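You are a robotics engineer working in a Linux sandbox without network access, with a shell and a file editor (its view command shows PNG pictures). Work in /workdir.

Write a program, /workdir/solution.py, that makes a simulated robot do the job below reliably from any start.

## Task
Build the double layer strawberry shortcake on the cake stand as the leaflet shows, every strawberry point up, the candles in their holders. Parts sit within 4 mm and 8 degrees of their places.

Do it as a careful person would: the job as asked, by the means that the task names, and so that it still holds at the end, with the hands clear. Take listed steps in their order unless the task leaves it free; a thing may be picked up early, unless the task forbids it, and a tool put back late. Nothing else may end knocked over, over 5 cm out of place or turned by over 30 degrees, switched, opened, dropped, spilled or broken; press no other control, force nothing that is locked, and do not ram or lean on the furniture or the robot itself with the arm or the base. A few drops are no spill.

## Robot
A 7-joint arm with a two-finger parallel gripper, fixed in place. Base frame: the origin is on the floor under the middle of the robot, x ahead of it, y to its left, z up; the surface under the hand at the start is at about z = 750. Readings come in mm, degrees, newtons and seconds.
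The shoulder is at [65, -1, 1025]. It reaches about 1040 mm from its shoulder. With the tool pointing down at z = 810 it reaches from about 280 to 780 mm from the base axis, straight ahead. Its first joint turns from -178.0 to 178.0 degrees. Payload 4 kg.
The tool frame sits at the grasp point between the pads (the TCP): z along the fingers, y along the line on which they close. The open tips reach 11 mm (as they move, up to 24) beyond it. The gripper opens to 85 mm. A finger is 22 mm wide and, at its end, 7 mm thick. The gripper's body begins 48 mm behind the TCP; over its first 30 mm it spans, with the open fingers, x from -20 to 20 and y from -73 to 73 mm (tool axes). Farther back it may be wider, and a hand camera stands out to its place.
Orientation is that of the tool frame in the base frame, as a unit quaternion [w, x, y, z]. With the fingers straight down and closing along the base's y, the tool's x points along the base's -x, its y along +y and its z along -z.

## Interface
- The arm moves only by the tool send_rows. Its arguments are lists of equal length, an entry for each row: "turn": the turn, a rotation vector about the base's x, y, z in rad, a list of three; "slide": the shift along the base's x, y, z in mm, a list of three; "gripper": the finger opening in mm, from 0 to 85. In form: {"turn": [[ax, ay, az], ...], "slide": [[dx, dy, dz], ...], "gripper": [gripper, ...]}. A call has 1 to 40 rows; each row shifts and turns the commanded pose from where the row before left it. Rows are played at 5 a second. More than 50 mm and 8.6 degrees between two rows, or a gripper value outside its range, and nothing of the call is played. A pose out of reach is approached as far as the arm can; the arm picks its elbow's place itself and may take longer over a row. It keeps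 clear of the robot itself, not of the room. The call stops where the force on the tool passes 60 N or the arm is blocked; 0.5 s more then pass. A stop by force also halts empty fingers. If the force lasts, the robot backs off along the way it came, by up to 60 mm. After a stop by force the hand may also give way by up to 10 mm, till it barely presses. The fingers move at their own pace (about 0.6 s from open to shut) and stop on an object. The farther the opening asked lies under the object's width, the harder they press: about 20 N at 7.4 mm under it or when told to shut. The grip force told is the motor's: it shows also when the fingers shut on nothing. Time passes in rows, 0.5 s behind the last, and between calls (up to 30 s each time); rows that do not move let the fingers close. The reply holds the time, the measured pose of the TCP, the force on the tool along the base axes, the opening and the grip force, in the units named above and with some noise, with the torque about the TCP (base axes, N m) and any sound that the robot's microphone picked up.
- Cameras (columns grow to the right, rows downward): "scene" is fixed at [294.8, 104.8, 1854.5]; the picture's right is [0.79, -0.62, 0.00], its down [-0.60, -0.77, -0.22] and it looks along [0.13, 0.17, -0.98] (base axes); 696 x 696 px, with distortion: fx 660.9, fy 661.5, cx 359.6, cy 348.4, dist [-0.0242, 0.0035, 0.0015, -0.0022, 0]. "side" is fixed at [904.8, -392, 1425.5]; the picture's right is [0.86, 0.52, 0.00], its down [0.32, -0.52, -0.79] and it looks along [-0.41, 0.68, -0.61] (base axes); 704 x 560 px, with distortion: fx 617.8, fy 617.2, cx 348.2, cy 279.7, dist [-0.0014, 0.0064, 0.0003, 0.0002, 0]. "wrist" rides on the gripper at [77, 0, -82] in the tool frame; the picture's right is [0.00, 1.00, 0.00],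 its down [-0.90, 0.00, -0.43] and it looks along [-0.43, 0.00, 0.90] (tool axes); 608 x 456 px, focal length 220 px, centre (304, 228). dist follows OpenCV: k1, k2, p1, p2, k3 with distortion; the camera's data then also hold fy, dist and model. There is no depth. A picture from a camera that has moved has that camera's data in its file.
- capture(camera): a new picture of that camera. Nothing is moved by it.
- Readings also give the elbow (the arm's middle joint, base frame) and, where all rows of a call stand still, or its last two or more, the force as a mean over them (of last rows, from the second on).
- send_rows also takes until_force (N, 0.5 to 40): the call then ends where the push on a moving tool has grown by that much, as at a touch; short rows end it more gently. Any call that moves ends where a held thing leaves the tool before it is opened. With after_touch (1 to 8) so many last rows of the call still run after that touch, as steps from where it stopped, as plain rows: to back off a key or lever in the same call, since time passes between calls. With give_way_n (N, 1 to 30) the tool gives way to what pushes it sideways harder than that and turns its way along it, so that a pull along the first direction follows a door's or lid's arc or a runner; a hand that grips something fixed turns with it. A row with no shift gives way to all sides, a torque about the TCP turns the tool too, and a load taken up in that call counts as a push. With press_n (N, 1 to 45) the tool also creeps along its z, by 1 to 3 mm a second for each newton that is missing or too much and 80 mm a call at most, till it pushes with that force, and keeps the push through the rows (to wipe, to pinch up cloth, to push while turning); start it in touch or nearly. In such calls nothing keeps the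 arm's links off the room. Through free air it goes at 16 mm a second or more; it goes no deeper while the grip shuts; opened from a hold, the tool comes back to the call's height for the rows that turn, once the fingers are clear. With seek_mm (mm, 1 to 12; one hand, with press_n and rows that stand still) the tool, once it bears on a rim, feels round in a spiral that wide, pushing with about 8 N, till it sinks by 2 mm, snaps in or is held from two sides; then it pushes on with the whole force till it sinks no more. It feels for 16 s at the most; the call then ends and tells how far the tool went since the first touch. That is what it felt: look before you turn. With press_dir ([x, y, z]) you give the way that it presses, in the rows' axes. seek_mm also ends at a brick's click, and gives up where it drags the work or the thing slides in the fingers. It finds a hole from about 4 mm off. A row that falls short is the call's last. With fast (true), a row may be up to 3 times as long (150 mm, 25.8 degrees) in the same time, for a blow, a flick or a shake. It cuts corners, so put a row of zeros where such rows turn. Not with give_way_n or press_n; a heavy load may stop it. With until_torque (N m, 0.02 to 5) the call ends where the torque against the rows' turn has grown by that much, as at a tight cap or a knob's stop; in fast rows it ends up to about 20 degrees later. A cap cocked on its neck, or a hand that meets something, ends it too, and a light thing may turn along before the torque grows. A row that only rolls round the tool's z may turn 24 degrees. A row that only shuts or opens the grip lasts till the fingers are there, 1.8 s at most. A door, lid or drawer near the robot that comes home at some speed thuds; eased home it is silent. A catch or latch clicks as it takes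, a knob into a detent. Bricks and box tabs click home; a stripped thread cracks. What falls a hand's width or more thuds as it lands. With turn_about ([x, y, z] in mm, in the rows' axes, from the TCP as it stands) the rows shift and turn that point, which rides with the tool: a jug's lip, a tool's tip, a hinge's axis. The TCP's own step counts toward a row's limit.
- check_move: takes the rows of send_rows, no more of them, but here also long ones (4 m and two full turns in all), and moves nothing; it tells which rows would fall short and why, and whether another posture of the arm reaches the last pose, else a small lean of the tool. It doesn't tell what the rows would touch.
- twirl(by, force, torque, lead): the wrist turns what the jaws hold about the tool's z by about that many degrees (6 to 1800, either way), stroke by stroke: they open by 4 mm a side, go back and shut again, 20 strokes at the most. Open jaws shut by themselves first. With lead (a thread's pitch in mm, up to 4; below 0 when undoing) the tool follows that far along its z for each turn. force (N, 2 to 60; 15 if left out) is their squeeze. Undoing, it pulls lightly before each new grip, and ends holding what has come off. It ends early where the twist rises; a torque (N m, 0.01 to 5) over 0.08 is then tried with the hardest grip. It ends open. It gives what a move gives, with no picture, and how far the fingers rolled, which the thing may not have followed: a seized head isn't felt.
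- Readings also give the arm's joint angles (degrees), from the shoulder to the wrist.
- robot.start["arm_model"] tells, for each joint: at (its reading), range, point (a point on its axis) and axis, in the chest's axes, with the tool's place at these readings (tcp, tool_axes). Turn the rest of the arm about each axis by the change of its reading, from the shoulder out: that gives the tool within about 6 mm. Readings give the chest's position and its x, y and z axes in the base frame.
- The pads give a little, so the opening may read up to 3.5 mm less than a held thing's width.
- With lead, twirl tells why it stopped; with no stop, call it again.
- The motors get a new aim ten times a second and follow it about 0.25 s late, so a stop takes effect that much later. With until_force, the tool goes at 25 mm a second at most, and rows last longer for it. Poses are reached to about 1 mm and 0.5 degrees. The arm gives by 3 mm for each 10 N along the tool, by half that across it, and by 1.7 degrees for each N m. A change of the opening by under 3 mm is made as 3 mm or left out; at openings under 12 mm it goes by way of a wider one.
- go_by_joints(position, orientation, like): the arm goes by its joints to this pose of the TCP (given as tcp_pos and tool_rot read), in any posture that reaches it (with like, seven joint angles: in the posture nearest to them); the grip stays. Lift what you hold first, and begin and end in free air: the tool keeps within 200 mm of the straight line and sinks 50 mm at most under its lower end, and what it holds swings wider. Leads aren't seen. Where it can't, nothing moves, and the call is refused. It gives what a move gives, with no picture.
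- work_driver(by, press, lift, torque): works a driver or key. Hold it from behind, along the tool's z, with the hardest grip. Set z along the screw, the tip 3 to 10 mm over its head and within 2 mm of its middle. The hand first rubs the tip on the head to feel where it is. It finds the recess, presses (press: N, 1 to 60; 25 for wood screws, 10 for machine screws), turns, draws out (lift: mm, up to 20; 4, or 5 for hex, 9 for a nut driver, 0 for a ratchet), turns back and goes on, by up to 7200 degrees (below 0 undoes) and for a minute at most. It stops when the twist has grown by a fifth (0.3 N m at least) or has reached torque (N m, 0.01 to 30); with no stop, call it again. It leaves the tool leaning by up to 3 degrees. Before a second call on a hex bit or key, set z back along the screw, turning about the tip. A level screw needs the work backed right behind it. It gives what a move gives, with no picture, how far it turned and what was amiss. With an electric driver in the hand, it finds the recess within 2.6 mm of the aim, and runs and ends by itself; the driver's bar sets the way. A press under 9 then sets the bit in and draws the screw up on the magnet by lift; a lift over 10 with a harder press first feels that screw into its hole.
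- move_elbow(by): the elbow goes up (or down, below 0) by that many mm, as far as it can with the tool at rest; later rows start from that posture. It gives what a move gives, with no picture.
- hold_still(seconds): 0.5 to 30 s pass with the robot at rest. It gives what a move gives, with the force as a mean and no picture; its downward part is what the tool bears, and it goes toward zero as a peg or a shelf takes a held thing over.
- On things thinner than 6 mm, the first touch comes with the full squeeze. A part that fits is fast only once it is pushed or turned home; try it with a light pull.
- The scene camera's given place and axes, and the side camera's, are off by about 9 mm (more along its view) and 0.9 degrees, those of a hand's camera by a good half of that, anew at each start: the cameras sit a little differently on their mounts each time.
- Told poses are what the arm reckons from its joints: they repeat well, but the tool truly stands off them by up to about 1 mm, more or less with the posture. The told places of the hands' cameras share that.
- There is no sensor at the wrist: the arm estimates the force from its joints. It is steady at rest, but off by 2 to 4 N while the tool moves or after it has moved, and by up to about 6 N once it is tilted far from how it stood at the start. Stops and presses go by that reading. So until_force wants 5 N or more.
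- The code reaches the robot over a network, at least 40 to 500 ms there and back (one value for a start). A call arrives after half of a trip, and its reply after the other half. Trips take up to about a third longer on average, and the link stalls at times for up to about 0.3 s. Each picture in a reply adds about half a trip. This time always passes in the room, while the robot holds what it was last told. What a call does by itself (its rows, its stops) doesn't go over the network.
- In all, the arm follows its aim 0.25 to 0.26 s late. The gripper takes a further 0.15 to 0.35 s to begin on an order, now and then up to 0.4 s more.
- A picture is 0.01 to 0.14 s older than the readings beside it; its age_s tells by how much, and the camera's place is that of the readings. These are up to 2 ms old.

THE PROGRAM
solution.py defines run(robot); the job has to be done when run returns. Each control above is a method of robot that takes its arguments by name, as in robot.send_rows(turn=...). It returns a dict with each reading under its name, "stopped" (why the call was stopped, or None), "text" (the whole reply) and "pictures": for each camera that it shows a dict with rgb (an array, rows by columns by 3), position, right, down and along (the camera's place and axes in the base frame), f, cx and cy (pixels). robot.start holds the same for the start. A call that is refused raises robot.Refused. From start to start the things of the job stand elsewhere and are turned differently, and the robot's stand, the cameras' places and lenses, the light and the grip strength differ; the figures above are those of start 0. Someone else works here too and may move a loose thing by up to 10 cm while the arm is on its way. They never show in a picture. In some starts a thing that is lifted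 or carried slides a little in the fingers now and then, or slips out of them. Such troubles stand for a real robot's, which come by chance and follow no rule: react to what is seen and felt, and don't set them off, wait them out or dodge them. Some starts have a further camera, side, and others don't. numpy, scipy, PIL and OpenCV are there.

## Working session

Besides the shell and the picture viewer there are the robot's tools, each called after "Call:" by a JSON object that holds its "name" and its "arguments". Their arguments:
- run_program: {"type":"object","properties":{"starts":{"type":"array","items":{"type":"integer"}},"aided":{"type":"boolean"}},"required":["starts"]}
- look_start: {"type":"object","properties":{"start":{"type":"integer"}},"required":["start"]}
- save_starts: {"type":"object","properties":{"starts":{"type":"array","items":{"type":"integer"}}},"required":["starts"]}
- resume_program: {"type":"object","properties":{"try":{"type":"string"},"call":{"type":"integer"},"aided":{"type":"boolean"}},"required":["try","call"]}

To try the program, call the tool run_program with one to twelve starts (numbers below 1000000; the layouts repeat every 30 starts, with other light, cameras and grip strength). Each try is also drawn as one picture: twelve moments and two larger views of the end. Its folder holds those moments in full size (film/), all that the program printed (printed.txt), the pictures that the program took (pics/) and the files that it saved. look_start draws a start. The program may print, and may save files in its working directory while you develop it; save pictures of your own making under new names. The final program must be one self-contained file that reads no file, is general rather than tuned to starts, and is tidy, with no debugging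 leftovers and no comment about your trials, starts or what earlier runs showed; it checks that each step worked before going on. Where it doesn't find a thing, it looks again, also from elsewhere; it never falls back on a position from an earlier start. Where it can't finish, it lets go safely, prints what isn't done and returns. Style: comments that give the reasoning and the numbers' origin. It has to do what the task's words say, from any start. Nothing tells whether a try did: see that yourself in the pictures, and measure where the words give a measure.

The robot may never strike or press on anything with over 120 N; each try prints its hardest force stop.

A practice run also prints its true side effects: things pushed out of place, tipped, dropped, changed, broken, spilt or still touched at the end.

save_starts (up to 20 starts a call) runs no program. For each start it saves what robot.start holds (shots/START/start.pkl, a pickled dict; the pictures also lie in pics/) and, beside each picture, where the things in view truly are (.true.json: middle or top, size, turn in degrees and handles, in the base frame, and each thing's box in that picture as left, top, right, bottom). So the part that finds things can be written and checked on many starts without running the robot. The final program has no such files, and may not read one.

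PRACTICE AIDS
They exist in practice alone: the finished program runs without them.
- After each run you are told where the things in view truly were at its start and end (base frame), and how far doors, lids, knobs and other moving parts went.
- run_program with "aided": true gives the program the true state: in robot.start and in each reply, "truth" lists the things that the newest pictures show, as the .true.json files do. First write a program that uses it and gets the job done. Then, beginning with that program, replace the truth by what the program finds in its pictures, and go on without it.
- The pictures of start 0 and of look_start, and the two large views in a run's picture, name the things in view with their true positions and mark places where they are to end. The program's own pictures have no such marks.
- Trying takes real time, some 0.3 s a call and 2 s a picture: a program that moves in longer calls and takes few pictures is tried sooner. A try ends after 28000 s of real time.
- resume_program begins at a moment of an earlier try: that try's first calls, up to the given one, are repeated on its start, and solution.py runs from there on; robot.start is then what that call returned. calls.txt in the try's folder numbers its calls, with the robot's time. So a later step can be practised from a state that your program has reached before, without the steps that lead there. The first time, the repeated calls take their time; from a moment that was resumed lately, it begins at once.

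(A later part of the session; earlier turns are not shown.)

```bash
cd /workdir && cat mk.sh && wc -l src/*.py dev/wrap.py && cat src/p1_geometry.py src/p2_kit.py
```

```text
#!/bin/bash
# ./mk.sh [dev [experiment]]
cd /workdir; cat src/p[0-9]_*.py > solution.py
if [ -n "$1" ]; then cat dev/wrap.py >> solution.py; fi
if [ -n "$2" ]; then cat dev/$2.py >> solution.py; fi
python -c "import ast;exec(open('solution.py').read())"
  148 src/a1.py
   81 src/p1_geometry.py
   49 src/p2_kit.py
  197 src/p3_vision.py
  134 src/p4_hand.py
  383 src/p5_job.py
   61 dev/wrap.py
 1053 total
from collections import namedtuple

import cv2
import numpy as np
from scipy import ndimage
from scipy.optimize import least_squares
from scipy.spatial.transform import Rotation

# ---------------------------------------------------------------------------------------------
# Geometry. Lengths are in mm, angles in degrees, forces in N, all in the base frame.
# ---------------------------------------------------------------------------------------------

UP = np.array([0., 0., 1.])
Pose = namedtuple('Pose', 'pos rot')


def flat(azimuth, length=1.):
    """The level vector of this direction and length."""
    return length * np.array([np.cos(np.radians(azimuth)), np.sin(np.radians(azimuth)), 0.])


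def azimuth_of(vector):
    return np.degrees(np.arctan2(vector[1], vector[0]))


def wrap(angle, period=360.):
    return (angle + period / 2) % period - period / 2


def at(point, z):
    """The point, moved to the height z."""
    return np.array([point[0], point[1], z], float)


def apart(a, b):
    """The distance of two points as seen from above."""
    return float(np.hypot(a[0] - b[0], a[1] - b[1]))


def spin(axis, angle):
    return Rotation.from_rotvec(np.radians(angle) * np.asarray(axis, float)).as_matrix()


def standing(pos, yaw=0.):
    return Pose(np.array(pos, float), spin(UP, yaw))


def yaw_of(pose):
    return azimuth_of(pose.rot[:, 0])


def tilt_of(pose):
    return np.degrees(np.arccos(np.clip(pose.rot[2, 2], -1, 1)))


def placed(pose, points):
    """Points of a body's own frame, for the body at this pose."""
    return pose.pos + np.asarray(points, float) @ pose.rot.T


def chain(outer, inner):
    return Pose(placed(outer, inner.pos), outer.rot @ inner.rot)


def inverse(pose):
    return Pose(-pose.pos @ pose.rot, pose.rot.T)


def turned(pose, rot, pivot):
    return Pose(pivot + rot @ (pose.pos - pivot), rot @ pose.rot)


def shifted(pose, by):
    return Pose(pose.pos + by, pose.rot)


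def varied(pose, change):
    """The pose, shifted by change[:3] and turned by change[3:] along and about its own axes."""
    return chain(pose, Pose(change[:3], spin(change[3:], 1.)))


# ---------------------------------------------------------------------------------------------
# The kit. Sizes were measured in calibrated hand-camera pictures and by touch. Where a thing
# stands, and how high the board lies, is never assumed: that is looked up in every run.
# ---------------------------------------------------------------------------------------------

STAND_RADIUS = 122.7
RIM_HEIGHT = 28.7         # the stand's rim, above the board
DISH_HEIGHT = 24.5        # the floor of its dish, above the board
TIN_RADIUS = 62.          # each layer waits on an upturned tin that stands loose on the board
TIN_HEIGHT = 28.
LAYER_RADIUS = 97.5
LAYER_THICKNESS = 38.     # a layer's frame sits in the middle of its upper face
PEAK_HEIGHT = 32.         # the cream peaks of the bottom layer, which carry the top layer
HOLDER_HEIGHT = 14.2
BERRY_WIDTH = 27.4
CANDLE_FOOT = 9.          # above the board, while the candle stands in its socket
SOCKET_DEPTH = 13.        # so much of it is hidden there, and again in its holder

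PEAKS = [flat(22.5 + 45 * k, 80.) for k in range(8)]
GAPS = [flat(45 * k, 76.) for k in range(8)]          # the lower berries go between the peaks
RINGS = [flat(60 * k, 72.) for k in range(6)]         # the upper ones into rings of cream
HOLDERS = [flat(90 + 120 * k, 27.) for k in range(3)]

# A shape is a list of convex parts. `contrast` is the mix of red, green and blue that is higher
# inside the part's outline than outside it, or None where the light decides which side is darker.
Part = namedtuple('Part', 'cloud contrast')


def lathe(profile, contrast, centre=np.zeros(3), steps=36):
    """A round part, from its (height, radius) pairs."""
    angles = np.linspace(0, 360, steps, endpoint=False)
    return Part(np.array([centre + flat(a, r) + z * UP for z, r in profile for a in angles]), contrast)


STAND = [lathe([(RIM_HEIGHT, STAND_RADIUS)], (-1, 0, 1), steps=120)]
BOTTOM = ([lathe([(3.4, 15.5), (30.4, 10.2)], None, 1.007 * peak) for peak in PEAKS]
          + [lathe([(10., 37.3)], None, steps=60)])   # the mound of cream in the middle
TOP = ([lathe([(HOLDER_HEIGHT, 4.3)], (-1, -1, 0), holder) for holder in HOLDERS]
       + [lathe([(0, 7.7), (HOLDER_HEIGHT, 7.7)], (0, 1, -1.2), holder) for holder in HOLDERS]
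       + [lathe([(4.8, 14.4)], (-1, -1, -1), ring) for ring in RINGS]
       + [lathe([(5.6, 20.6)], (1, 1, 1), ring) for ring in RINGS])
BERRY = [lathe([(-1.2, 5.9), (.8, 8.5), (2.3, 10.6), (3.8, 12.1), (6, 13.2), (8.2, 13.6), (11, 13.7), (13.5, 13.3),
                (16, 12.5), (19.6, 11), (23.7, 8.8), (26.5, 6.8), (28.9, 4.6)], (.6, -1, 0))]
# A candle's frame sits at its foot. One shape is what stands out of a socket or holder, the other
# what stands out of the fingers.
CANDLE = [lathe([(SOCKET_DEPTH, 3.85), (65.5, 3.8), (68.5, 2.)], (1, -2, 1), steps=24)]
CANDLE_END = [lathe([(0, 2.), (3, 3.8), (28, 3.8)], (1, -2, 1), steps=24)]
```

```bash
cd /workdir && cat src/p3_vision.py
```

```text
class View:
    """A picture and its camera. `mount` corrects the told camera pose, in the camera's axes."""

    def __init__(self, picture, mount=np.zeros(6)):
        axes = np.column_stack([picture['right'], picture['down'], picture['along']])
        self.told = Pose(np.array(picture['position'], float), Rotation.from_matrix(axes).as_matrix())
        self.camera = varied(self.told, mount)
        self.focal = np.array([picture['f'], picture.get('fy', picture['f'])])
        # The told centre counts from the corner of the first pixel, arrays from its middle.
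        self.centre = np.array([picture['cx'], picture['cy']]) - .5
        self.rgb = cv2.GaussianBlur(picture['rgb'].astype(np.float32), (0, 0), .7)
        # Ratios of colours are differences of logarithms; the offset calms the grain in the dark.
        self.log = np.log(self.rgb + 10)

    def project(self, points, camera=None):
        camera = self.camera if camera is None else camera
        local = (points - camera.pos) @ camera.rot
        return local[..., :2] / np.maximum(local[..., 2:], 1.) * self.focal + self.centre

    def ray(self, pixel):
        return self.camera.rot @ np.append((pixel - self.centre) / self.focal, 1.)

    def on_level(self, pixel, z):
        ray = self.ray(pixel)
        return self.camera.pos + ray * (z - self.camera.pos[2]) / ray[2]

    def shows(self, pixels, margin=2):
        size = np.array(self.rgb.shape[1::-1])
        return np.all((pixels >= margin) & (pixels < size - 1 - margin), axis=-1)


def sample(image, pixels):
    """The image's values at an array (rows, columns, 2) of pixels."""
    return cv2.remap(image, pixels.astype(np.float32), None, cv2.INTER_LINEAR, borderMode=cv2.BORDER_REPLICATE)


def outline(view, part, pose):
    """Evenly spread points on a part's outline, in the body's frame, and their outward normals in the picture."""
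    pixels = view.project(placed(pose, part.cloud))
    corner = cv2.convexHull(pixels.astype(np.float32), returnPoints=False).ravel()
    corner = np.append(corner, corner[0])
    sides = np.diff(pixels[corner], axis=0)
    length = np.linalg.norm(sides, axis=1) + 1e-9
    ends = np.cumsum(length)
    along = np.linspace(0, ends[-1], int(np.clip(ends[-1] / 2.5, 20, 160)), endpoint=False)
    k = np.searchsorted(ends, along)
    rest = ((ends[k] - along) / length[k])[:, None]
    points = part.cloud[corner[k]] * rest + part.cloud[corner[k + 1]] * (1 - rest)
    return points, sides[k, ::-1] * [1, -1] / length[k, None]


Edges = namedtuple('Edges', 'view points normals pixels weights')


def find_edges(view, shape, pose, reach):
    """For each point of the outline, the strongest step of colour within `reach` pixels across it."""
    offsets = np.arange(-reach - 1, reach + 1.01, .5)
    middles = offsets[1:-1]
    found = []
    for part in shape:
        points, normals = outline(view, part, pose)
        pixels = view.project(placed(pose, points))
        profile = sample(view.rgb, pixels[:, None] + normals[:, None] * offsets[:, None])
        step = profile[:, :-2] - profile[:, 2:]
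        step = np.linalg.norm(step, axis=2) if part.contrast is None else np.maximum(step @ part.contrast, 1e-6)
        best = middles[np.argmax(step * np.exp(-.5 * (middles / reach) ** 2), axis=1)]
        step = step * (abs(middles - best[:, None]) <= 1.5)
        height = step.max(axis=1)
        crest = np.maximum(step - .5 * height[:, None], 0) + 1e-9
        # Faint steps count less; 3 grey levels a pixel is about the cameras' grain.
        weights = np.minimum(height / max(np.median(height), 3.), 1.) * view.shows(pixels)
        found.append((points, normals, pixels + normals * (crest @ middles / crest.sum(axis=1))[:, None], weights))
    return Edges(view, *map(np.concatenate, zip(*found)))


def edge_gaps(edges, pose, camera=None):
    """How many pixels each found edge lies inside the body's outline."""
    return ((edges.view.project(placed(pose, edges.points), camera) - edges.pixels) * edges.normals).sum(axis=1)


def fit(views, shape, pose, free, reaches=(6, 3, 2)):
    """Moves a shape's outline onto the edges in the pictures. `free` lists the entries of `varied`
    that may change. Returns the pose and the share of the outline that then lies on an edge."""
    basis = np.eye(6)[list(free)]
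    for reach in reaches:
        found = [find_edges(view, shape, pose, reach) for view in views]
        weights = np.concatenate([edges.weights for edges in found])

        def gaps(x):
            return np.concatenate([edge_gaps(edges, varied(pose, x @ basis)) for edges in found])

        # The faint pull toward no change keeps a freedom that the pictures do not show at rest.
        x = least_squares(lambda x: np.append(weights * gaps(x), .02 * x), np.zeros(len(basis)),
                          loss='cauchy', f_scale=reach / 4, max_nfev=15).x
        share = np.mean(weights * (abs(gaps(x)) < 1))
        pose = varied(pose, x @ basis)
    return pose, share


def blobs(mask, least):
    """The pixels of each patch of the mask that has at least so many."""
    labels, _ = ndimage.label(ndimage.binary_fill_holes(mask))
    found = []
    for k, box in enumerate(ndimage.find_objects(labels)):
        rows, columns = np.nonzero(labels[box] == k + 1)
        if len(rows) >= least:
            found.append(np.column_stack([columns + box[1].start, rows + box[0].start]))
    return found


def find_discs(view, mix, z, radius, around, span):
    """Level discs whose `mix` of log colours is higher than that of their surroundings, the clearest
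    first, as (contrast, centre). The contrast must hold three quarters of the way round, which
    the corners of the leaflet and the links of the arm do not manage."""
    cell = 4
    steps = np.arange(-span - radius, span + radius, cell)
    grid = np.dstack([*np.meshgrid(steps + around[0], steps + around[1]), np.full((len(steps),) * 2, z)])
    pixels = view.project(grid)
    plan = ndimage.gaussian_filter(sample(view.log @ np.float32(mix), pixels), 1.)

    def beside(angle, distance):
        return np.roll(plan, -np.round(flat(angle, distance / cell)[1::-1]).astype(int), axis=(0, 1))

    falls = [beside(a, radius - 12) - beside(a, radius + 12) for a in range(0, 360, 15)]
    score = np.quantile(falls, .25, axis=0) + .1 * np.mean(falls, axis=0)
    score *= view.shows(pixels) & (np.linalg.norm(grid[..., :2] - around[:2], axis=2) < span)
    peaks = (score == ndimage.maximum_filter(score, int(2 * radius / cell))) & (score > .1)
    return sorted(zip(score[peaks], grid[peaks]), key=lambda disc: -disc[0])


def fit_layer(view, shape, guess, period):
    """Fits a level layer that is within 2 cm of the guess and turned any way. `period` is the
    turn after which it looks the same."""
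    slopes = np.dstack([cv2.Sobel(view.log, -1, *order) for order in ((1, 0), (0, 1))])
    strength = ndimage.gaussian_filter(np.sqrt(np.linalg.norm(slopes, axis=2)), 1.)
    strength -= ndimage.gaussian_filter(strength, 5.)
    steps = np.arange(-21, 22, 3.)
    shifts = np.array([[x, y, 0] for x in steps for y in steps])
    trials = []
    for turn in np.arange(-period / 2, period / 2, 2.5):
        pose = standing(guess.pos, yaw_of(guess) + turn)
        points = placed(pose, np.concatenate([outline(view, part, pose)[0] for part in shape]))
        scores = sample(strength, view.project(points + shifts[:, None])).mean(axis=1)
        trials.append((scores.max(), shifted(pose, shifts[scores.argmax()])))
    return fit([view], shape, max(trials, key=lambda trial: trial[0])[1], (0, 1, 2, 5), (4, 3, 2))


def pinkness(view):
    """log(R B / G G): about 0 for wood, cream and steel, 0.5 to 0.9 for the candles, over 1 for the
    berries and under -0.6 for the holders. The median takes out the camera's colour cast."""
    pink = view.log @ np.float32([1, -2, 1])
    return pink - np.median(pink)


def red_patches(view):
    """Berries are the only things both pinker than a candle and twice as red as blue."""
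    red = (pinkness(view) > .6) & (view.log[..., 0] - view.log[..., 2] > .75)
    return blobs(ndimage.binary_opening(red, iterations=2), 50)


def pink_patches(view):
    berries = np.zeros(view.rgb.shape[:2], bool)
    for patch in red_patches(view):
        berries[patch[:, 1], patch[:, 0]] = True
    pink = (pinkness(view) > .35) & (view.log[..., 0] - view.log[..., 2] < .9) & (view.rgb[..., 0] > 60)
    return blobs(pink & ~ndimage.binary_dilation(berries, iterations=4), 25)


def calibrate(views, board):
    """Finds how the hand camera sits on its mount, and the board's height, from standing berries
    that were seen from many sides. Returns both and the berries' places."""
    spots, sightings = [], []
    for view in views:
        for patch in red_patches(view):
            spot = at(view.on_level(patch.mean(axis=0), board + 13), board)
            pose, share = fit([view], BERRY, standing(spot), (0, 1, 2), (4, 2))
            if share > .7 and view.shows(patch, 4).all() and abs(pose.pos[2] - board) < 40:
                # The berries stand 7 cm apart, and the uncorrected camera errs by less than 3 cm.
                if all(apart(spot, other) > 30 for other in spots):
                    spots.append(spot)
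                k = np.argmin([apart(spot, other) for other in spots])
                sightings.append((k, find_edges(view, BERRY, pose, 2)))
    if len(sightings) < 2 * len(spots) or len(spots) < 6:
        return None

    def gaps(x):
        return np.concatenate([edges.weights * edge_gaps(edges, standing(at(x[7 + 2 * k:], x[6])),
                                                         varied(edges.view.told, x[:6])) for k, edges in sightings])

    x = np.r_[np.zeros(6), board, np.array(spots)[:, :2].ravel()]
    for loss in ('soft_l1', 'cauchy'):   # the second one lets go of a berry that was moved meanwhile
        x = least_squares(gaps, x, loss=loss, f_scale=.5, x_scale='jac', max_nfev=40).x
    if np.median(abs(gaps(x))) > .5:
        return None
    return x[:6], x[6], [at(spot, x[6]) for spot in x[7:].reshape(-1, 2)]
```

```bash
cd /workdir && cat src/p4_hand.py src/p5_job.py
```

```text
# ---------------------------------------------------------------------------------------------
# The arm
# ---------------------------------------------------------------------------------------------

CAMERA = np.array([77., 0., -82.])   # the hand camera, in the tool frame
TIP = 24.                            # nearly shut fingers reach so far beyond the TCP


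class Trouble(Exception):
    """A step did not work."""


class Dropped(Trouble):
    """What was held has left the fingers."""


def pointing(azimuth, lean=0.):
    """Tool axes with the fingers down and the camera toward `azimuth`; `lean` swings the tips that way."""
    return spin(flat(azimuth - 90), lean) @ np.column_stack([flat(azimuth), flat(azimuth - 90), -UP])


def facing(azimuth, point, period=180.):
    """Of the azimuths that are a period apart, the one that points most nearly away from the robot."""
    return azimuth_of(point) + wrap(azimuth - azimuth_of(point), period)


def ease(rows):
    """The share of a move that is done after each row, starting and ending gently."""
    return (1 - np.cos(np.linspace(0, np.pi, rows + 1)[1:])) / 2


def line(start, end, speed=200.):
    """A pose for each row of a straight move; at most 40 mm and 7.6 degrees a row, under the robot's limits."""
    turn = Rotation.from_matrix(end.rot @ start.rot.T).as_rotvec(degrees=True)
    seconds = max(np.linalg.norm(end.pos - start.pos) / speed, np.linalg.norm(turn) / 38) * np.pi / 2
    return [Pose(start.pos + (end.pos - start.pos) * s, spin(turn, s) @ start.rot) for s in ease(int(5 * seconds) + 1)]


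class Hand:
    def __init__(self, robot):
        self.robot = robot
        self.readings = robot.start
        self.opening = 85.       # the order that goes with every row
        self.loaded = False

    @property
    def pose(self):
        w, x, y, z = self.readings['tool_rot']
        return Pose(np.array(self.readings['tcp_pos'], float), Rotation.from_quat([x, y, z, w]).as_matrix())

    @property
    def width(self):
        return self.readings['width']

    @property
    def squeeze(self):
        return self.readings['grip_force']

    def holds(self):
        return self.squeeze > .5 and self.width > 3

    def wait(self, seconds):
        self.readings = self.robot.hold_still(seconds=seconds)

    def grip(self, opening, rows=3):
        self.opening = float(opening)
        still = [[0., 0., 0.]] * rows
        self.readings = self.robot.send_rows(turn=still, slide=still, gripper=[self.opening] * rows)

    def release(self, opening):
        self.loaded = False
        self.grip(opening)

    def follow(self, poses, **options):
        """Plays the poses as rows. Returns False where a touch that was asked for ended them."""
        poses = list(poses) + [poses[-1]] * 2   # the arm follows a quarter of a second late
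        end = poses[-1]
        while poses:
            steps = list(zip([self.pose] + poses, poses[:40]))
            self.readings = self.robot.send_rows(
                turn=[Rotation.from_matrix(b.rot @ a.rot.T).as_rotvec().tolist() for a, b in steps],
                slide=[(b.pos - a.pos).tolist() for a, b in steps], gripper=[self.opening] * len(steps), **options)
            done, stopped = len(steps), self.readings['stopped']
            if stopped and 'left the tool' in stopped:
                # Soft things that settle in the grip set this stop off too: go on from the nearest row.
                self.wait(.5)
                done = 1 + np.argmin([np.linalg.norm(b.pos - self.pose.pos) + 100 * np.linalg.norm(b.rot - self.pose.rot)
                                      for _, b in steps])
            elif stopped and options:
                return False
            elif stopped:
                raise Trouble(f'the arm was stopped ({stopped})')
            if self.loaded and not self.holds():
                self.loaded = False
                raise Dropped('what was held slipped out of the fingers')
            poses = poses[done:]
        if np.linalg.norm(self.pose.pos - end.pos) > 10:
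            raise Trouble('a place is out of reach')
        return True

    def move(self, pose, speed=200., **options):
        return self.follow(line(self.pose, pose, speed), **options)

    def rise(self, by, speed=100.):
        self.move(shifted(self.pose, by * UP), speed)

    def settle(self, pose):
        """A move ends up to 1 mm off, but the reading is good to 0.1 mm, so the rest can be made up."""
        for _ in range(3):
            if np.linalg.norm(self.pose.pos - pose.pos) < .3:
                break
            self.move(pose, 30.)

    def travel(self, pose, height):
        """Up to `height`, across, and down to the pose."""
        way = [self.pose]
        if way[0].pos[2] < height - 2:
            way.append(Pose(at(way[0].pos, height), way[0].rot))
        above = Pose(at(pose.pos, max(height, pose.pos[2])), pose.rot)
        # The last joint ends half a turn from facing outward, so a long turn has to go by way of that.
        twists = [wrap(azimuth_of(p.rot[:, 1]) + 90 - azimuth_of(p.pos)) for p in (way[-1], above)]
        if abs(twists[1] - twists[0]) > 140:
            middle = (way[-1].pos + above.pos) / 2
            way.append(Pose(middle, pointing(azimuth_of(middle) + np.mean(twists))))
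        way += [above, pose] if pose.pos[2] < height else [pose]
        self.follow([row for a, b in zip(way, way[1:]) for row in line(a, b)])

    def swing(self, pose):
        """Goes by the joints, into the elbow-up posture from which the whole board is in reach."""
        x, y, z, w = Rotation.from_matrix(pose.rot).as_quat()
        self.readings = self.robot.go_by_joints(position=pose.pos.tolist(), orientation=[w, x, y, z],
                                                like=[float(azimuth_of(pose.pos)), 20, 0, 90, 0, 70, 0])


# ---------------------------------------------------------------------------------------------
# The job
# ---------------------------------------------------------------------------------------------

TABLE = 750.          # as the task gives it, roughly; only the first looks rest on it
BERRY_GRIP = 32.      # the TCP above a berry's base: the tips then end just under its widest part
CANDLE_GRIP = 56.     # the TCP above a candle's foot


def camera_at(point, azimuth, lean):
    """The tool pose that puts the hand camera at this point."""
    rot = pointing(azimuth, lean)
    return Pose(point - rot @ CAMERA, rot)


def rolled(layer, azimuth, radius, angle):
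    """A layer that is tipped up toward `azimuth`, about a line `radius` behind the middle of its underside."""
    return turned(layer, spin(flat(azimuth - 90), angle), layer.pos - flat(azimuth, radius) - LAYER_THICKNESS * UP)


def sits(layer, goal, period):
    """Errors of a layer add to those of the berries on it, 1.3 mm for each degree, so it may
    use only a part of the task's 4 mm."""
    return apart(layer.pos, goal.pos) < 1.5 and abs(wrap(yaw_of(layer) - yaw_of(goal), period)) < 1.1


class Job:
    def __init__(self, robot):
        self.robot = robot
        self.hand = Hand(robot)
        self.mount = np.zeros(6)
        self.board = TABLE + 10
        self.stand = self.bottom = self.top = None   # poses, as last seen
        self.spare = []        # where loose berries were last seen
        self.berries = []      # where berries stand in their places
        self.candles = []      # the feet of the candles that stand in their holders
        self.strength = None   # the gripper's full force
        self.berry_order = None

    # ----- looking -----

    def look(self, camera='wrist'):
        return View(self.robot.capture(camera=camera)['pictures'][camera], self.mount * (camera == 'wrist'))

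    def skyline(self):
        """The height of the highest thing on the board."""
        tops = [self.board + 100] + [berry[2] + 30 for berry in self.berries] + [foot[2] + 78 for foot in self.candles]
        return max(tops + ([self.top.pos[2] + HOLDER_HEIGHT] if self.top else []))

    def travel(self, pose, below=TIP):
        """`below` is how far the fingers, or what they hold, reach under the TCP."""
        self.hand.travel(pose, self.skyline() + below + 15)

    def look_down(self, point, height=205., lean=10.):
        """From 205 mm up a layer fills the part of the picture that the fingers leave free."""
        self.travel(camera_at(point + height * UP, azimuth_of(point), lean))
        return self.look()

    def stand_guesses(self):
        """Rough places of the stand: by the fixed cameras, and where the arm hides it, by the hand's."""
        def discs(view):
            return [centre for contrast, centre in
                    find_discs(view, (-1, 0, 1), self.board + RIM_HEIGHT, STAND_RADIUS, np.zeros(3), 900) if contrast > .3]

        for camera in self.robot.start['pictures']:
            yield from discs(View(self.robot.start['pictures'][camera]))[:1]
        for turn in (0, 45, -45, 90, -90):
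            azimuth = azimuth_of(self.robot.start['tcp_pos']) + turn
            self.hand.swing(camera_at(flat(azimuth, 560) + (TABLE + 450) * UP, azimuth, 15))
            yield from discs(self.look())[:1]

    def survey(self):
        """Finds the stand and the two layers from high above, calibrates the hand camera and learns the grip."""
        for guess in self.stand_guesses():
            # From a little nearer than the stand, the berries in front of it are clear of the fingers.
            azimuth = azimuth_of(guess)
            self.hand.swing(camera_at(at(guess - flat(azimuth, 70), TABLE + 440), azimuth, 15))
            self.hand.wait(.5)
            view = self.look()
            stands = find_discs(view, (-1, 0, 1), guess[2], STAND_RADIUS, guess, 150)
            if not stands:
                continue
            layers = [centre for _, centre in find_discs(view, (0, 0, 1), self.board + TIN_HEIGHT + LAYER_THICKNESS,
                                                         LAYER_RADIUS, guess, 450) if apart(centre, stands[0][1]) > 200][:2]
            if len(layers) == 2:
                break
        else:
            raise Trouble('the stand and the two layers were not found')

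        def yellowest(centre):   # only the top layer has yellow holders near its middle
            around = np.array([[centre + 7 * UP + flat(a, r) for a in range(0, 360, 5)] for r in range(15, 45, 3)])
            return sample(pinkness(view), view.project(around)).min()

        top, bottom = sorted(layers, key=yellowest)
        self.stand, self.bottom, self.top = standing(at(stands[0][1], self.board)), standing(bottom), standing(top)
        self.calibrate_camera(view)
        self.hand.grip(0, 4)
        self.strength = self.hand.squeeze
        self.hand.grip(85)

    def calibrate_camera(self, overview):
        """The told camera pose is off by several mm, more than a ring or a holder forgives."""
        spots = [overview.on_level(patch.mean(axis=0), self.board + 13) for patch in red_patches(overview)]
        spots = [spot for spot in spots if apart(spot, self.stand.pos) < 500 and np.hypot(*spot[:2]) < np.hypot(*self.stand.pos[:2]) + 100]
        views = [overview]
        for poses in ([(0, 28), (-80, -12), (80, 20)], [(80, -12), (0, 0), (-80, 20)]) * 2:
            layer = self.bottom if len(views) % 6 == 1 else self.top
            group = np.mean(sorted(spots, key=lambda spot: apart(spot, layer.pos))[:7], axis=0)
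            for twist, lean in poses:
                azimuth = azimuth_of(group) + twist
                self.travel(camera_at(group - 235 * pointing(azimuth, lean - 14)[:, 2], azimuth, lean))
                views.append(self.look())
            found = len(views) > 6 and calibrate(views, self.board)
            if found:
                self.mount, self.board, self.spare = found
                return
        raise Trouble('the hand camera could not be calibrated')

    def find_stand(self):
        for height in (240., 240., 330.):
            view = self.look_down(at(self.stand.pos, self.board + RIM_HEIGHT), height)
            for _, centre in find_discs(view, (-1, 0, 1), self.board + RIM_HEIGHT, STAND_RADIUS, self.stand.pos, 150)[:1]:
                moved = apart(centre, self.stand.pos)
                self.stand, share = fit([view], STAND, standing(at(centre, self.board)), (0, 1), (10, 4, 2))
                if share > .6 and moved < 30:
                    return
        raise Trouble('the stand was not found')

    def find_layer(self, shape, guess, period, lean=10.):
        """The pose of a layer that lies level at about the guess. Where it is not there, looks round for it."""
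        for height in (205., 205., 300., 205.):
            view = self.look_down(guess.pos, height, lean)
            pose, share = fit_layer(view, shape, guess, period)
            if share > .4 and abs(pose.pos[2] - guess.pos[2]) < 8:
                return pose
            for _, centre in find_discs(view, (0, 0, 1), guess.pos[2], LAYER_RADIUS, guess.pos, 130)[:1]:
                guess = Pose(centre, guess.rot)
        raise Trouble('a sponge layer was not found lying level')

    # ----- the bottom layer -----

    def place_bottom(self):
        on_tin = self.board + TIN_HEIGHT + LAYER_THICKNESS
        self.top = self.find_layer(TOP, standing(at(self.top.pos, on_tin)), 120, lean=18)
        self.find_stand()
        self.bottom = self.find_layer(BOTTOM, standing(at(self.bottom.pos, on_tin)), 45)
        # The leaflet shows the cake square to the row in which the kit is laid out.
        self.heading = azimuth_of(self.top.pos - self.bottom.pos)
        for _ in range(7):
            goal = standing(self.stand.pos + (DISH_HEIGHT + LAYER_THICKNESS) * UP, self.heading)
            if sits(self.bottom, goal, 45):
                break
            try:
                self.draw_bottom(goal)
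            except Dropped:
                self.bottom = chain(self.hand.pose, self.in_hand)
                self.hand.release(40)
            z = goal.pos[2] if apart(self.bottom.pos, goal.pos) < 30 else on_tin
            self.bottom = self.find_layer(BOTTOM, standing(at(self.bottom.pos, z), yaw_of(self.bottom)), 45)
            self.bottom = Pose(at(self.bottom.pos, z), self.bottom.rot)
        if apart(self.bottom.pos, goal.pos) > 4 or abs(wrap(yaw_of(self.bottom) - self.heading, 45)) > 8:
            raise Trouble('the bottom layer could not be centred on the stand')

    def draw_bottom(self, goal):
        """The layer is too wide for the fingers and too soft to be held out by its edge. So one cream
        peak is pinched and raised just over the stand's rim, and the layer is drawn along by it."""
        hand, start = self.hand, self.bottom
        turn = wrap(yaw_of(goal) - yaw_of(start), 45)
        goal = standing(goal.pos, yaw_of(start) + turn)
        way = at(goal.pos - start.pos, 0)
        far = np.linalg.norm(way) > 30
        angles = [yaw_of(start) + azimuth_of(peak) for peak in PEAKS]
        if far:
            angle = min(angles, key=lambda a: abs(wrap(a + turn - azimuth_of(way))))
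        else:   # the far edge stays down and only slides lengthwise: take the peak for which that is enough
            angle = min(angles, key=lambda a: abs((way - flat(a + turn, 96) + flat(a, 96)) @ flat(a + 90)))
        peak = start.pos + flat(angle, 80)
        grasp = Pose(peak + (TIP + 2.3) * UP, pointing(facing(angle, peak)))
        self.in_hand = chain(inverse(grasp), start)
        hand.opening = 40.
        self.travel(shifted(grasp, 50 * UP))
        seen, share = fit([self.look()], BOTTOM, start, (0, 1, 5), (4, 2))
        if share < .3 or apart(seen.pos, start.pos) > 3:
            return
        hand.move(grasp, 60.)
        # The peak gives slowly. Steps of 3 mm end at 7 to 9 N, which holds it and leaves no mark.
        for opening in (25, 22, 19):
            hand.grip(opening, 8)
        hand.loaded = True
        end = chain(goal, inverse(self.in_hand))
        raised = max(grasp.pos[2], end.pos[2]) + (8 if far else 5)
        hand.move(Pose(at(grasp.pos, raised), grasp.rot), 20.)
        # Drawn faster than about 25 mm/s, the layer takes the loose tin along.
        hand.move(Pose(at(end.pos, raised), end.rot), 22.)
        hand.move(shifted(end, UP), 20.)
        hand.release(40)
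        self.bottom = goal

    # ----- the berries -----

    def loose_berries(self, view):
        """Where the picture shows berries that are not in their places, if they are on the board."""
        spots = []
        for patch in red_patches(view):
            pixel = patch.mean(axis=0)
            if all(apart(view.on_level(pixel, berry[2] + 13), berry) > 16 for berry in self.berries):
                spots.append(at(view.on_level(pixel, self.board + 13), self.board))
        return spots

    def hover_over_berry(self, twist):
        """Stops over the next loose berry. Returns the grasp for it."""
        while self.spare:
            spot = self.spare.pop(0)
            for _ in range(4):
                rot = pointing(azimuth_of(spot) + twist)
                self.travel(Pose(spot + (BERRY_GRIP + 70) * UP, rot))
                view = self.look()
                seen = [s for s in self.loose_berries(view) if all(apart(s, other) > 15 for other in self.spare) and apart(s, spot) < 130]
                if not seen:
                    break
                nearest = min(seen, key=lambda s: apart(s, spot))
                moved, spot = apart(nearest, spot), nearest
                if moved < 15:
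                    berry, share = fit([view], BERRY, standing(spot), (0, 1), (4, 2))
                    if share > .7:
                        return Pose(berry.pos + BERRY_GRIP * UP, rot)
                    break
        raise Trouble('no loose berry was found')

    def held_berry(self, view, guess):
        """Where the berry is in the tool frame. None if no upright berry is between the fingers."""
        berry, share = fit([view], BERRY, standing(placed(self.hand.pose, guess)), (0, 1), (6, 3, 2))
        return placed(inverse(self.hand.pose), berry.pos) if share > .5 else None

    def pick_berry(self, twist):
        hand = self.hand
        hand.opening = 45.
        grasp = self.hover_over_berry(twist)
        hand.move(grasp, 100.)
        hand.settle(grasp)
        if self.berry_order is None:
            self.berry_order = BERRY_WIDTH - np.interp(self.strength, (20, 28), (1.5, .9))
        seen = self.held_berry(self.look(), [0, 0, BERRY_GRIP])
        if seen is None or np.hypot(*seen[:2]) > 2:
            self.spare.insert(0, at(grasp.pos, self.board))
            return None
        for _ in range(5):
            hand.grip(self.berry_order, 6)
            if hand.squeeze > .9:
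                break
            self.berry_order -= .4
            hand.grip(45)
        hand.loaded = True
        hand.rise(25)
        return self.held_berry(self.look(), [seen[0], 0, seen[2]])

    def place_berry(self, layer, shape, place):
        hand = self.hand
        goal = placed(layer, place)
        azimuth = facing(azimuth_of(goal - layer.pos) + 90, goal)
        held = self.pick_berry(azimuth - azimuth_of(goal))
        if held is None:
            return False
        rot = pointing(azimuth)
        self.travel(Pose(goal + (BERRY_GRIP + 40) * UP, rot), BERRY_GRIP)
        view = self.look()
        now = self.held_berry(view, held)
        seen, share = fit([view], shape, layer, (0, 1, 5), (3, 2))
        goal = placed(seen, place)
        down = Pose(goal - rot @ now, rot)
        hand.move(shifted(down, 9 * UP), 50.)
        hand.settle(shifted(down, 9 * UP))
        hand.move(shifted(down, .5 * UP), 30.)
        hand.release(38)
        hand.rise(45)
        berry, share = fit([self.look()], BERRY, standing(goal), (0, 1), (4, 2))
        self.berries.append(goal)
        return True

    def lay_berries(self, layer, shape, places):
        for place in places:
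            for _ in range(6):
                try:
                    if self.place_berry(layer, shape, place):
                        break
                except Dropped:
                    pass
            else:
                raise Trouble('a berry could not be placed')

    # ----- the top layer -----

    def place_top(self):
        hand = self.hand
        goal = standing(self.stand.pos + (DISH_HEIGHT + 2 * LAYER_THICKNESS + PEAK_HEIGHT) * UP, self.heading)
        hand.opening = 72.
        self.top = start = self.find_layer(TOP, self.top, 120, lean=18)
        goal = standing(goal.pos, yaw_of(start) + wrap(self.heading - yaw_of(start), 120))
        angle = facing(yaw_of(start) + azimuth_of(HOLDERS[0]), start.pos, 120)
        rot = pointing(angle, 11)
        hand.opening = 26.
        grasp = Pose(start.pos + flat(angle, 28.5) + (2 + 11 * np.sin(np.radians(11))) * UP - TIP * rot[:, 2], rot)
        self.travel(shifted(grasp, 25 * UP))
        seen, share = fit([self.look()], TOP, start, (0, 1, 5), (4, 2))
        grasp = chain(seen, chain(inverse(start), grasp))
        start = seen
        hand.move(grasp, 50.)
        hand.settle(grasp)
        hand.grip(np.interp(self.strength, (20, 28), (10.4, 11.8)), 1)
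        hand.wait(4)
        hand.loaded = True
        holding = chain(inverse(start), grasp)
        hang = 48.
        hand.follow([chain(shifted(rolled(start, angle, TIN_RADIUS, hang * s), (min(1, 4 * s) + 10 * max(0, 3 * s - 2) ** 2) * UP), holding)
                     for s in ease(30)])
        self.look()
        angle += yaw_of(goal) - yaw_of(start)
        over = chain(rolled(goal, angle, 83., hang), holding)
        hand.move(Pose(at(hand.pose.pos, over.pos[2] + 35), hand.pose.rot), 60.)
        hand.move(shifted(over, 35 * UP), 70.)
        self.look()
        hand.move(shifted(over, 5 * UP), 30.)
        hand.follow([chain(shifted(rolled(goal, angle, 83., hang * (1 - s)), (5 - 4.5 * s) * UP), holding) for s in ease(30)])
        self.look()
        hand.release(26)
        hand.wait(2)
        self.top = goal
        hand.opening = 26.
        hand.rise(25)
        hand.opening = 72.
        self.top = self.find_layer(TOP, goal, 120)

    # ----- the candles -----

    def place_candle(self, holder):
        hand = self.hand
        hand.opening = 26.
        view = self.look_down(at(self.stand.pos - flat(self.heading + 90, 120), self.board + 80), 260)
        spots = [at(view.on_level(patch.mean(axis=0), self.board + 55), self.board + CANDLE_FOOT) for patch in pink_patches(view)]
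        spots = [s for s in spots if 130 < apart(s, self.stand.pos) < 260]
        candle, share = fit([view], CANDLE, standing(min(spots, key=lambda s: apart(s, self.bottom.pos))), (0, 1), (8, 4, 2))
        rot = pointing(azimuth_of(self.top.pos))
        self.travel(Pose(candle.pos + (CANDLE_GRIP + 50) * UP, rot))
        candle, share = fit([self.look()], CANDLE, candle, (0, 1), (6, 3, 2))
        grasp = Pose(candle.pos + CANDLE_GRIP * UP, rot)
        hand.move(grasp, 80.)
        hand.settle(grasp)
        hand.grip(4, 5)
        hand.loaded = True
        hand.rise(30, 50.)
        foot, share = fit([self.look()], CANDLE_END, standing(hand.pose.pos - CANDLE_GRIP * UP), (0, 1), (4, 2))
        mouth = placed(self.top, holder + HOLDER_HEIGHT * UP)
        self.travel(Pose(mouth + (CANDLE_GRIP + 15) * UP, rot), CANDLE_GRIP)
        view = self.look()
        foot, share = fit([view], CANDLE_END, standing(hand.pose.pos - CANDLE_GRIP * UP), (0, 1), (4, 2))
        seen, share = fit([view], TOP, self.top, (0, 1, 5), (3, 2))
        mouth = placed(seen, holder + HOLDER_HEIGHT * UP)
        entry = Pose(hand.pose.pos + mouth - foot.pos, rot)
        hand.move(shifted(entry, 3 * UP), 40.)
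        hand.settle(shifted(entry, 3 * UP))
        hand.move(shifted(entry, -SOCKET_DEPTH * UP), 15.)
        hand.release(20)
        hand.rise(60)
        self.candles.append(mouth - SOCKET_DEPTH * UP)
        candle, share = fit([self.look()], CANDLE, standing(self.candles[-1]), (0, 1), (4, 2))

    def build(self):
        self.survey()
        self.place_bottom()
        self.spare.sort(key=lambda spot: apart(spot, self.top.pos), reverse=True)
        self.lay_berries(self.bottom, BOTTOM, GAPS)
        self.place_top()
        self.lay_berries(self.top, TOP, RINGS)
        for holder in HOLDERS:
            self.place_candle(holder)
        self.look_down(self.top.pos, 240)


def run(robot):
    try:
        Job(robot).build()
    except Trouble as trouble:
        print('Not finished:', trouble)
```

```bash
cd /workdir && cat dev/wrap.py; ls dev runs
```

```text
# ---- development wrapper ----
import pickle, sys, traceback
np.set_printoptions(precision=1,suppress=True,linewidth=200)
def LOG(*a): open('log.txt','a').write(' '.join(str(x) for x in a)+'\n')
def caller():
    f=sys._getframe(2)
    while f and (f.f_code.co_name in ('look','look_down','follow','move','travel','rise','settle','grip','release','wait','w','<listcomp>','swing') ): f=f.f_back
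    return f.f_code.co_name
class Proxy:
    def __init__(s,robot): s.r=robot; s.start=robot.start; s.Refused=robot.Refused; s.n=0; s.state=robot.start; s.truth=robot.start.get('truth',[]); s.calls=0
    def capture(s,camera):
        r=s.r.capture(camera=camera); s.n+=1; s.calls+=1; pic=dict(r['pictures'][camera]); pic['rgb']=None; tag=caller(); s.truth=r.get('truth',[])
        pickle.dump(dict(pic=pic,truth=s.truth,mount=JOB.mount,board=JOB.board,state={k:v for k,v in s.state.items() if k not in('pictures','truth','arm_model')},png=cv2.imencode('.png',r['pictures'][camera]['rgb'])[1]),open(f'{s.n:03d}_{tag}.pkl','wb'))
        LOG(f"#{s.n} c{s.calls} t{s.state['time']:.0f} {tag}",s.state['tcp_pos'],f"w{s.state['width']}/{s.state['grip_force']}",'F',s.state['force'])
        return r
    def __getattr__(s,n):
        def call(**k):
            s.calls+=1; r=getattr(s.r,n)(**k)
            if 'tcp_pos' in r: s.state=r
            if r.get('stopped'): LOG('  STOP',caller(),r['stopped'][:60],r['tcp_pos'],r['width'],r['grip_force'])
            elif n=='hold_still' or n=='send_rows' and not np.any(k['slide']): LOG('  grip',caller(),round(k.get('gripper',[-1])[0],1),f"-> {r['width']}/{r['grip_force']}",'Fz',r['force'][2])
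            return r
        return call
_fit=fit; DEPTH=[0]
def fit(views,shape,pose,free,*a,**k):
    p,s=_fit(views,shape,pose,free,*a,**k); who=sys._getframe(1).f_code.co_name
    name={id(v):n for n,v in globals().items() if n in('STAND','BOTTOM','TOP','BERRY','CANDLE','CANDLE_END')}.get(id(shape),'TOP' if len(shape)>4 else 'X')
    if who not in ('calibrate',) and not who.startswith('<'):
        key={'STAND':'stand','BOTTOM':'bottom','TOP':'top','BERRY':'straw'}.get(name,'?'); c=p.pos+p.rot[:,2]*{'STAND':15,'BOTTOM':-3.5,'TOP':-12,'BERRY':15}.get(name,0)
        T=[t for t in PROXY.truth if key in t['name']]; o=''
        if T:
            t=min(T,key=lambda t:np.linalg.norm(c-t['centre'])); o=f"| vs truth {c-t['centre']} tilt {t['tilt']}"+(f" yaw {t['yaw']}" if key in('top','bottom') else '')
        LOG(f'    fit {who} {name}',p.pos,'moved',p.pos-pose.pos,f'yaw {yaw_of(p):.1f} tilt {tilt_of(p):.1f} share {s:.2f}',o)
    return p,s
_init=Job.__init__
def init(self,robot):
    global JOB; JOB=self; _init(self,robot)
Job.__init__=init
def traced(name):
    f=getattr(Job,name)
    def w(self,*a,**k):
        if name in SAVE: pickle.dump({k:(tuple(v) if isinstance(v,Pose) else v) for k,v in vars(self).items() if k not in('robot','hand')}|{'opening':self.hand.opening},open(f'state_{PROXY.calls:03d}_{name}.pk','wb'))
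        LOG('>',name,f'c{PROXY.calls}')
        try: r=f(self,*a,**k)
        except Trouble as e: LOG('  RAISE',name,repr(e)); raise
        if name=='survey': LOG('  mount',self.mount,'board',round(self.board,1),'strength',self.strength,len(self.spare))
        return r
    setattr(Job,name,w)
SAVE=('place_bottom','lay_berries','place_top','place_candle','place_berry')
for n in SAVE+('survey',):
    if hasattr(Job,n): traced(n)
def restore(job,path):
    d=pickle.load(open(path,'rb')); job.hand.opening=d.pop('opening')
    for k,v in d.items(): setattr(job,k,Pose(*v) if isinstance(v,tuple) else v)
_run=run
def run(robot):
    global PROXY; PROXY=Proxy(robot)
    try: (globals().get('experiment') or _run)(PROXY)
    except Exception: LOG(traceback.format_exc()); raise
dev:
ba0.py
cal1.py
cal2.py
cal3.py
cal4.py
col.py
common.py
crop.py
dent.py
dent2.py
dent3.py
dent4.py
dim1.py
dim2.py
dim3.py
dim4.py
ds.py
f1.py
geo.py
he0.npy
leaf.py
leafplane.npy
lib0.py
lib1.py
m1.py
m2.py
m3.py
m4.py
mont.py
mount.pkl
mount2.pkl
mount_lin.pkl
mount_lin2.pkl
mount_log.pkl
mount_nrm.pkl
reach.py
rect.py
shapes0.py
t1.py
t10.py
t11.py
t12.py
t13.py
t14.py
t15.py
t16.py
t2.py
t20.py
t21.py
t22.py
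t23.py
t24.py
t25.py
t27.py
t28.py
t29.py
t3.py
t30.py
t31.py
t32.py
t33.py
t34.py
t35.py
t36.py
t4.py
t5.py
t6.py
t7.py
t8.py
t9.py
tin.py
tin2.py
v1.py
wrap.py

runs:
002_start0
003_start0
004_start0
005_start0
006_start0
007_start0
008_start0
009_start0
010_start0
011_start0
012_start0
013_start0
014_start0
015_start0
016_start0
017_start0
018_start1
019_start11
019_start13
019_start2
019_start3
019_start4
019_start5
019_start6
019_start7
020_start11
020_start13
020_start5
021_start11
021_start13
022_start13
023_start13
024_start11
024_start13
024_start7
025_start13
025_start5
026_start13
027_start11
027_start13
028_start11
029_start11
030_start11
031_start11
032_start11
032_start4
032_start7
033_start11
033_start7
034_start11
035_start2
036_start13
036_start2
036_start5
036_start6
037_start3
```

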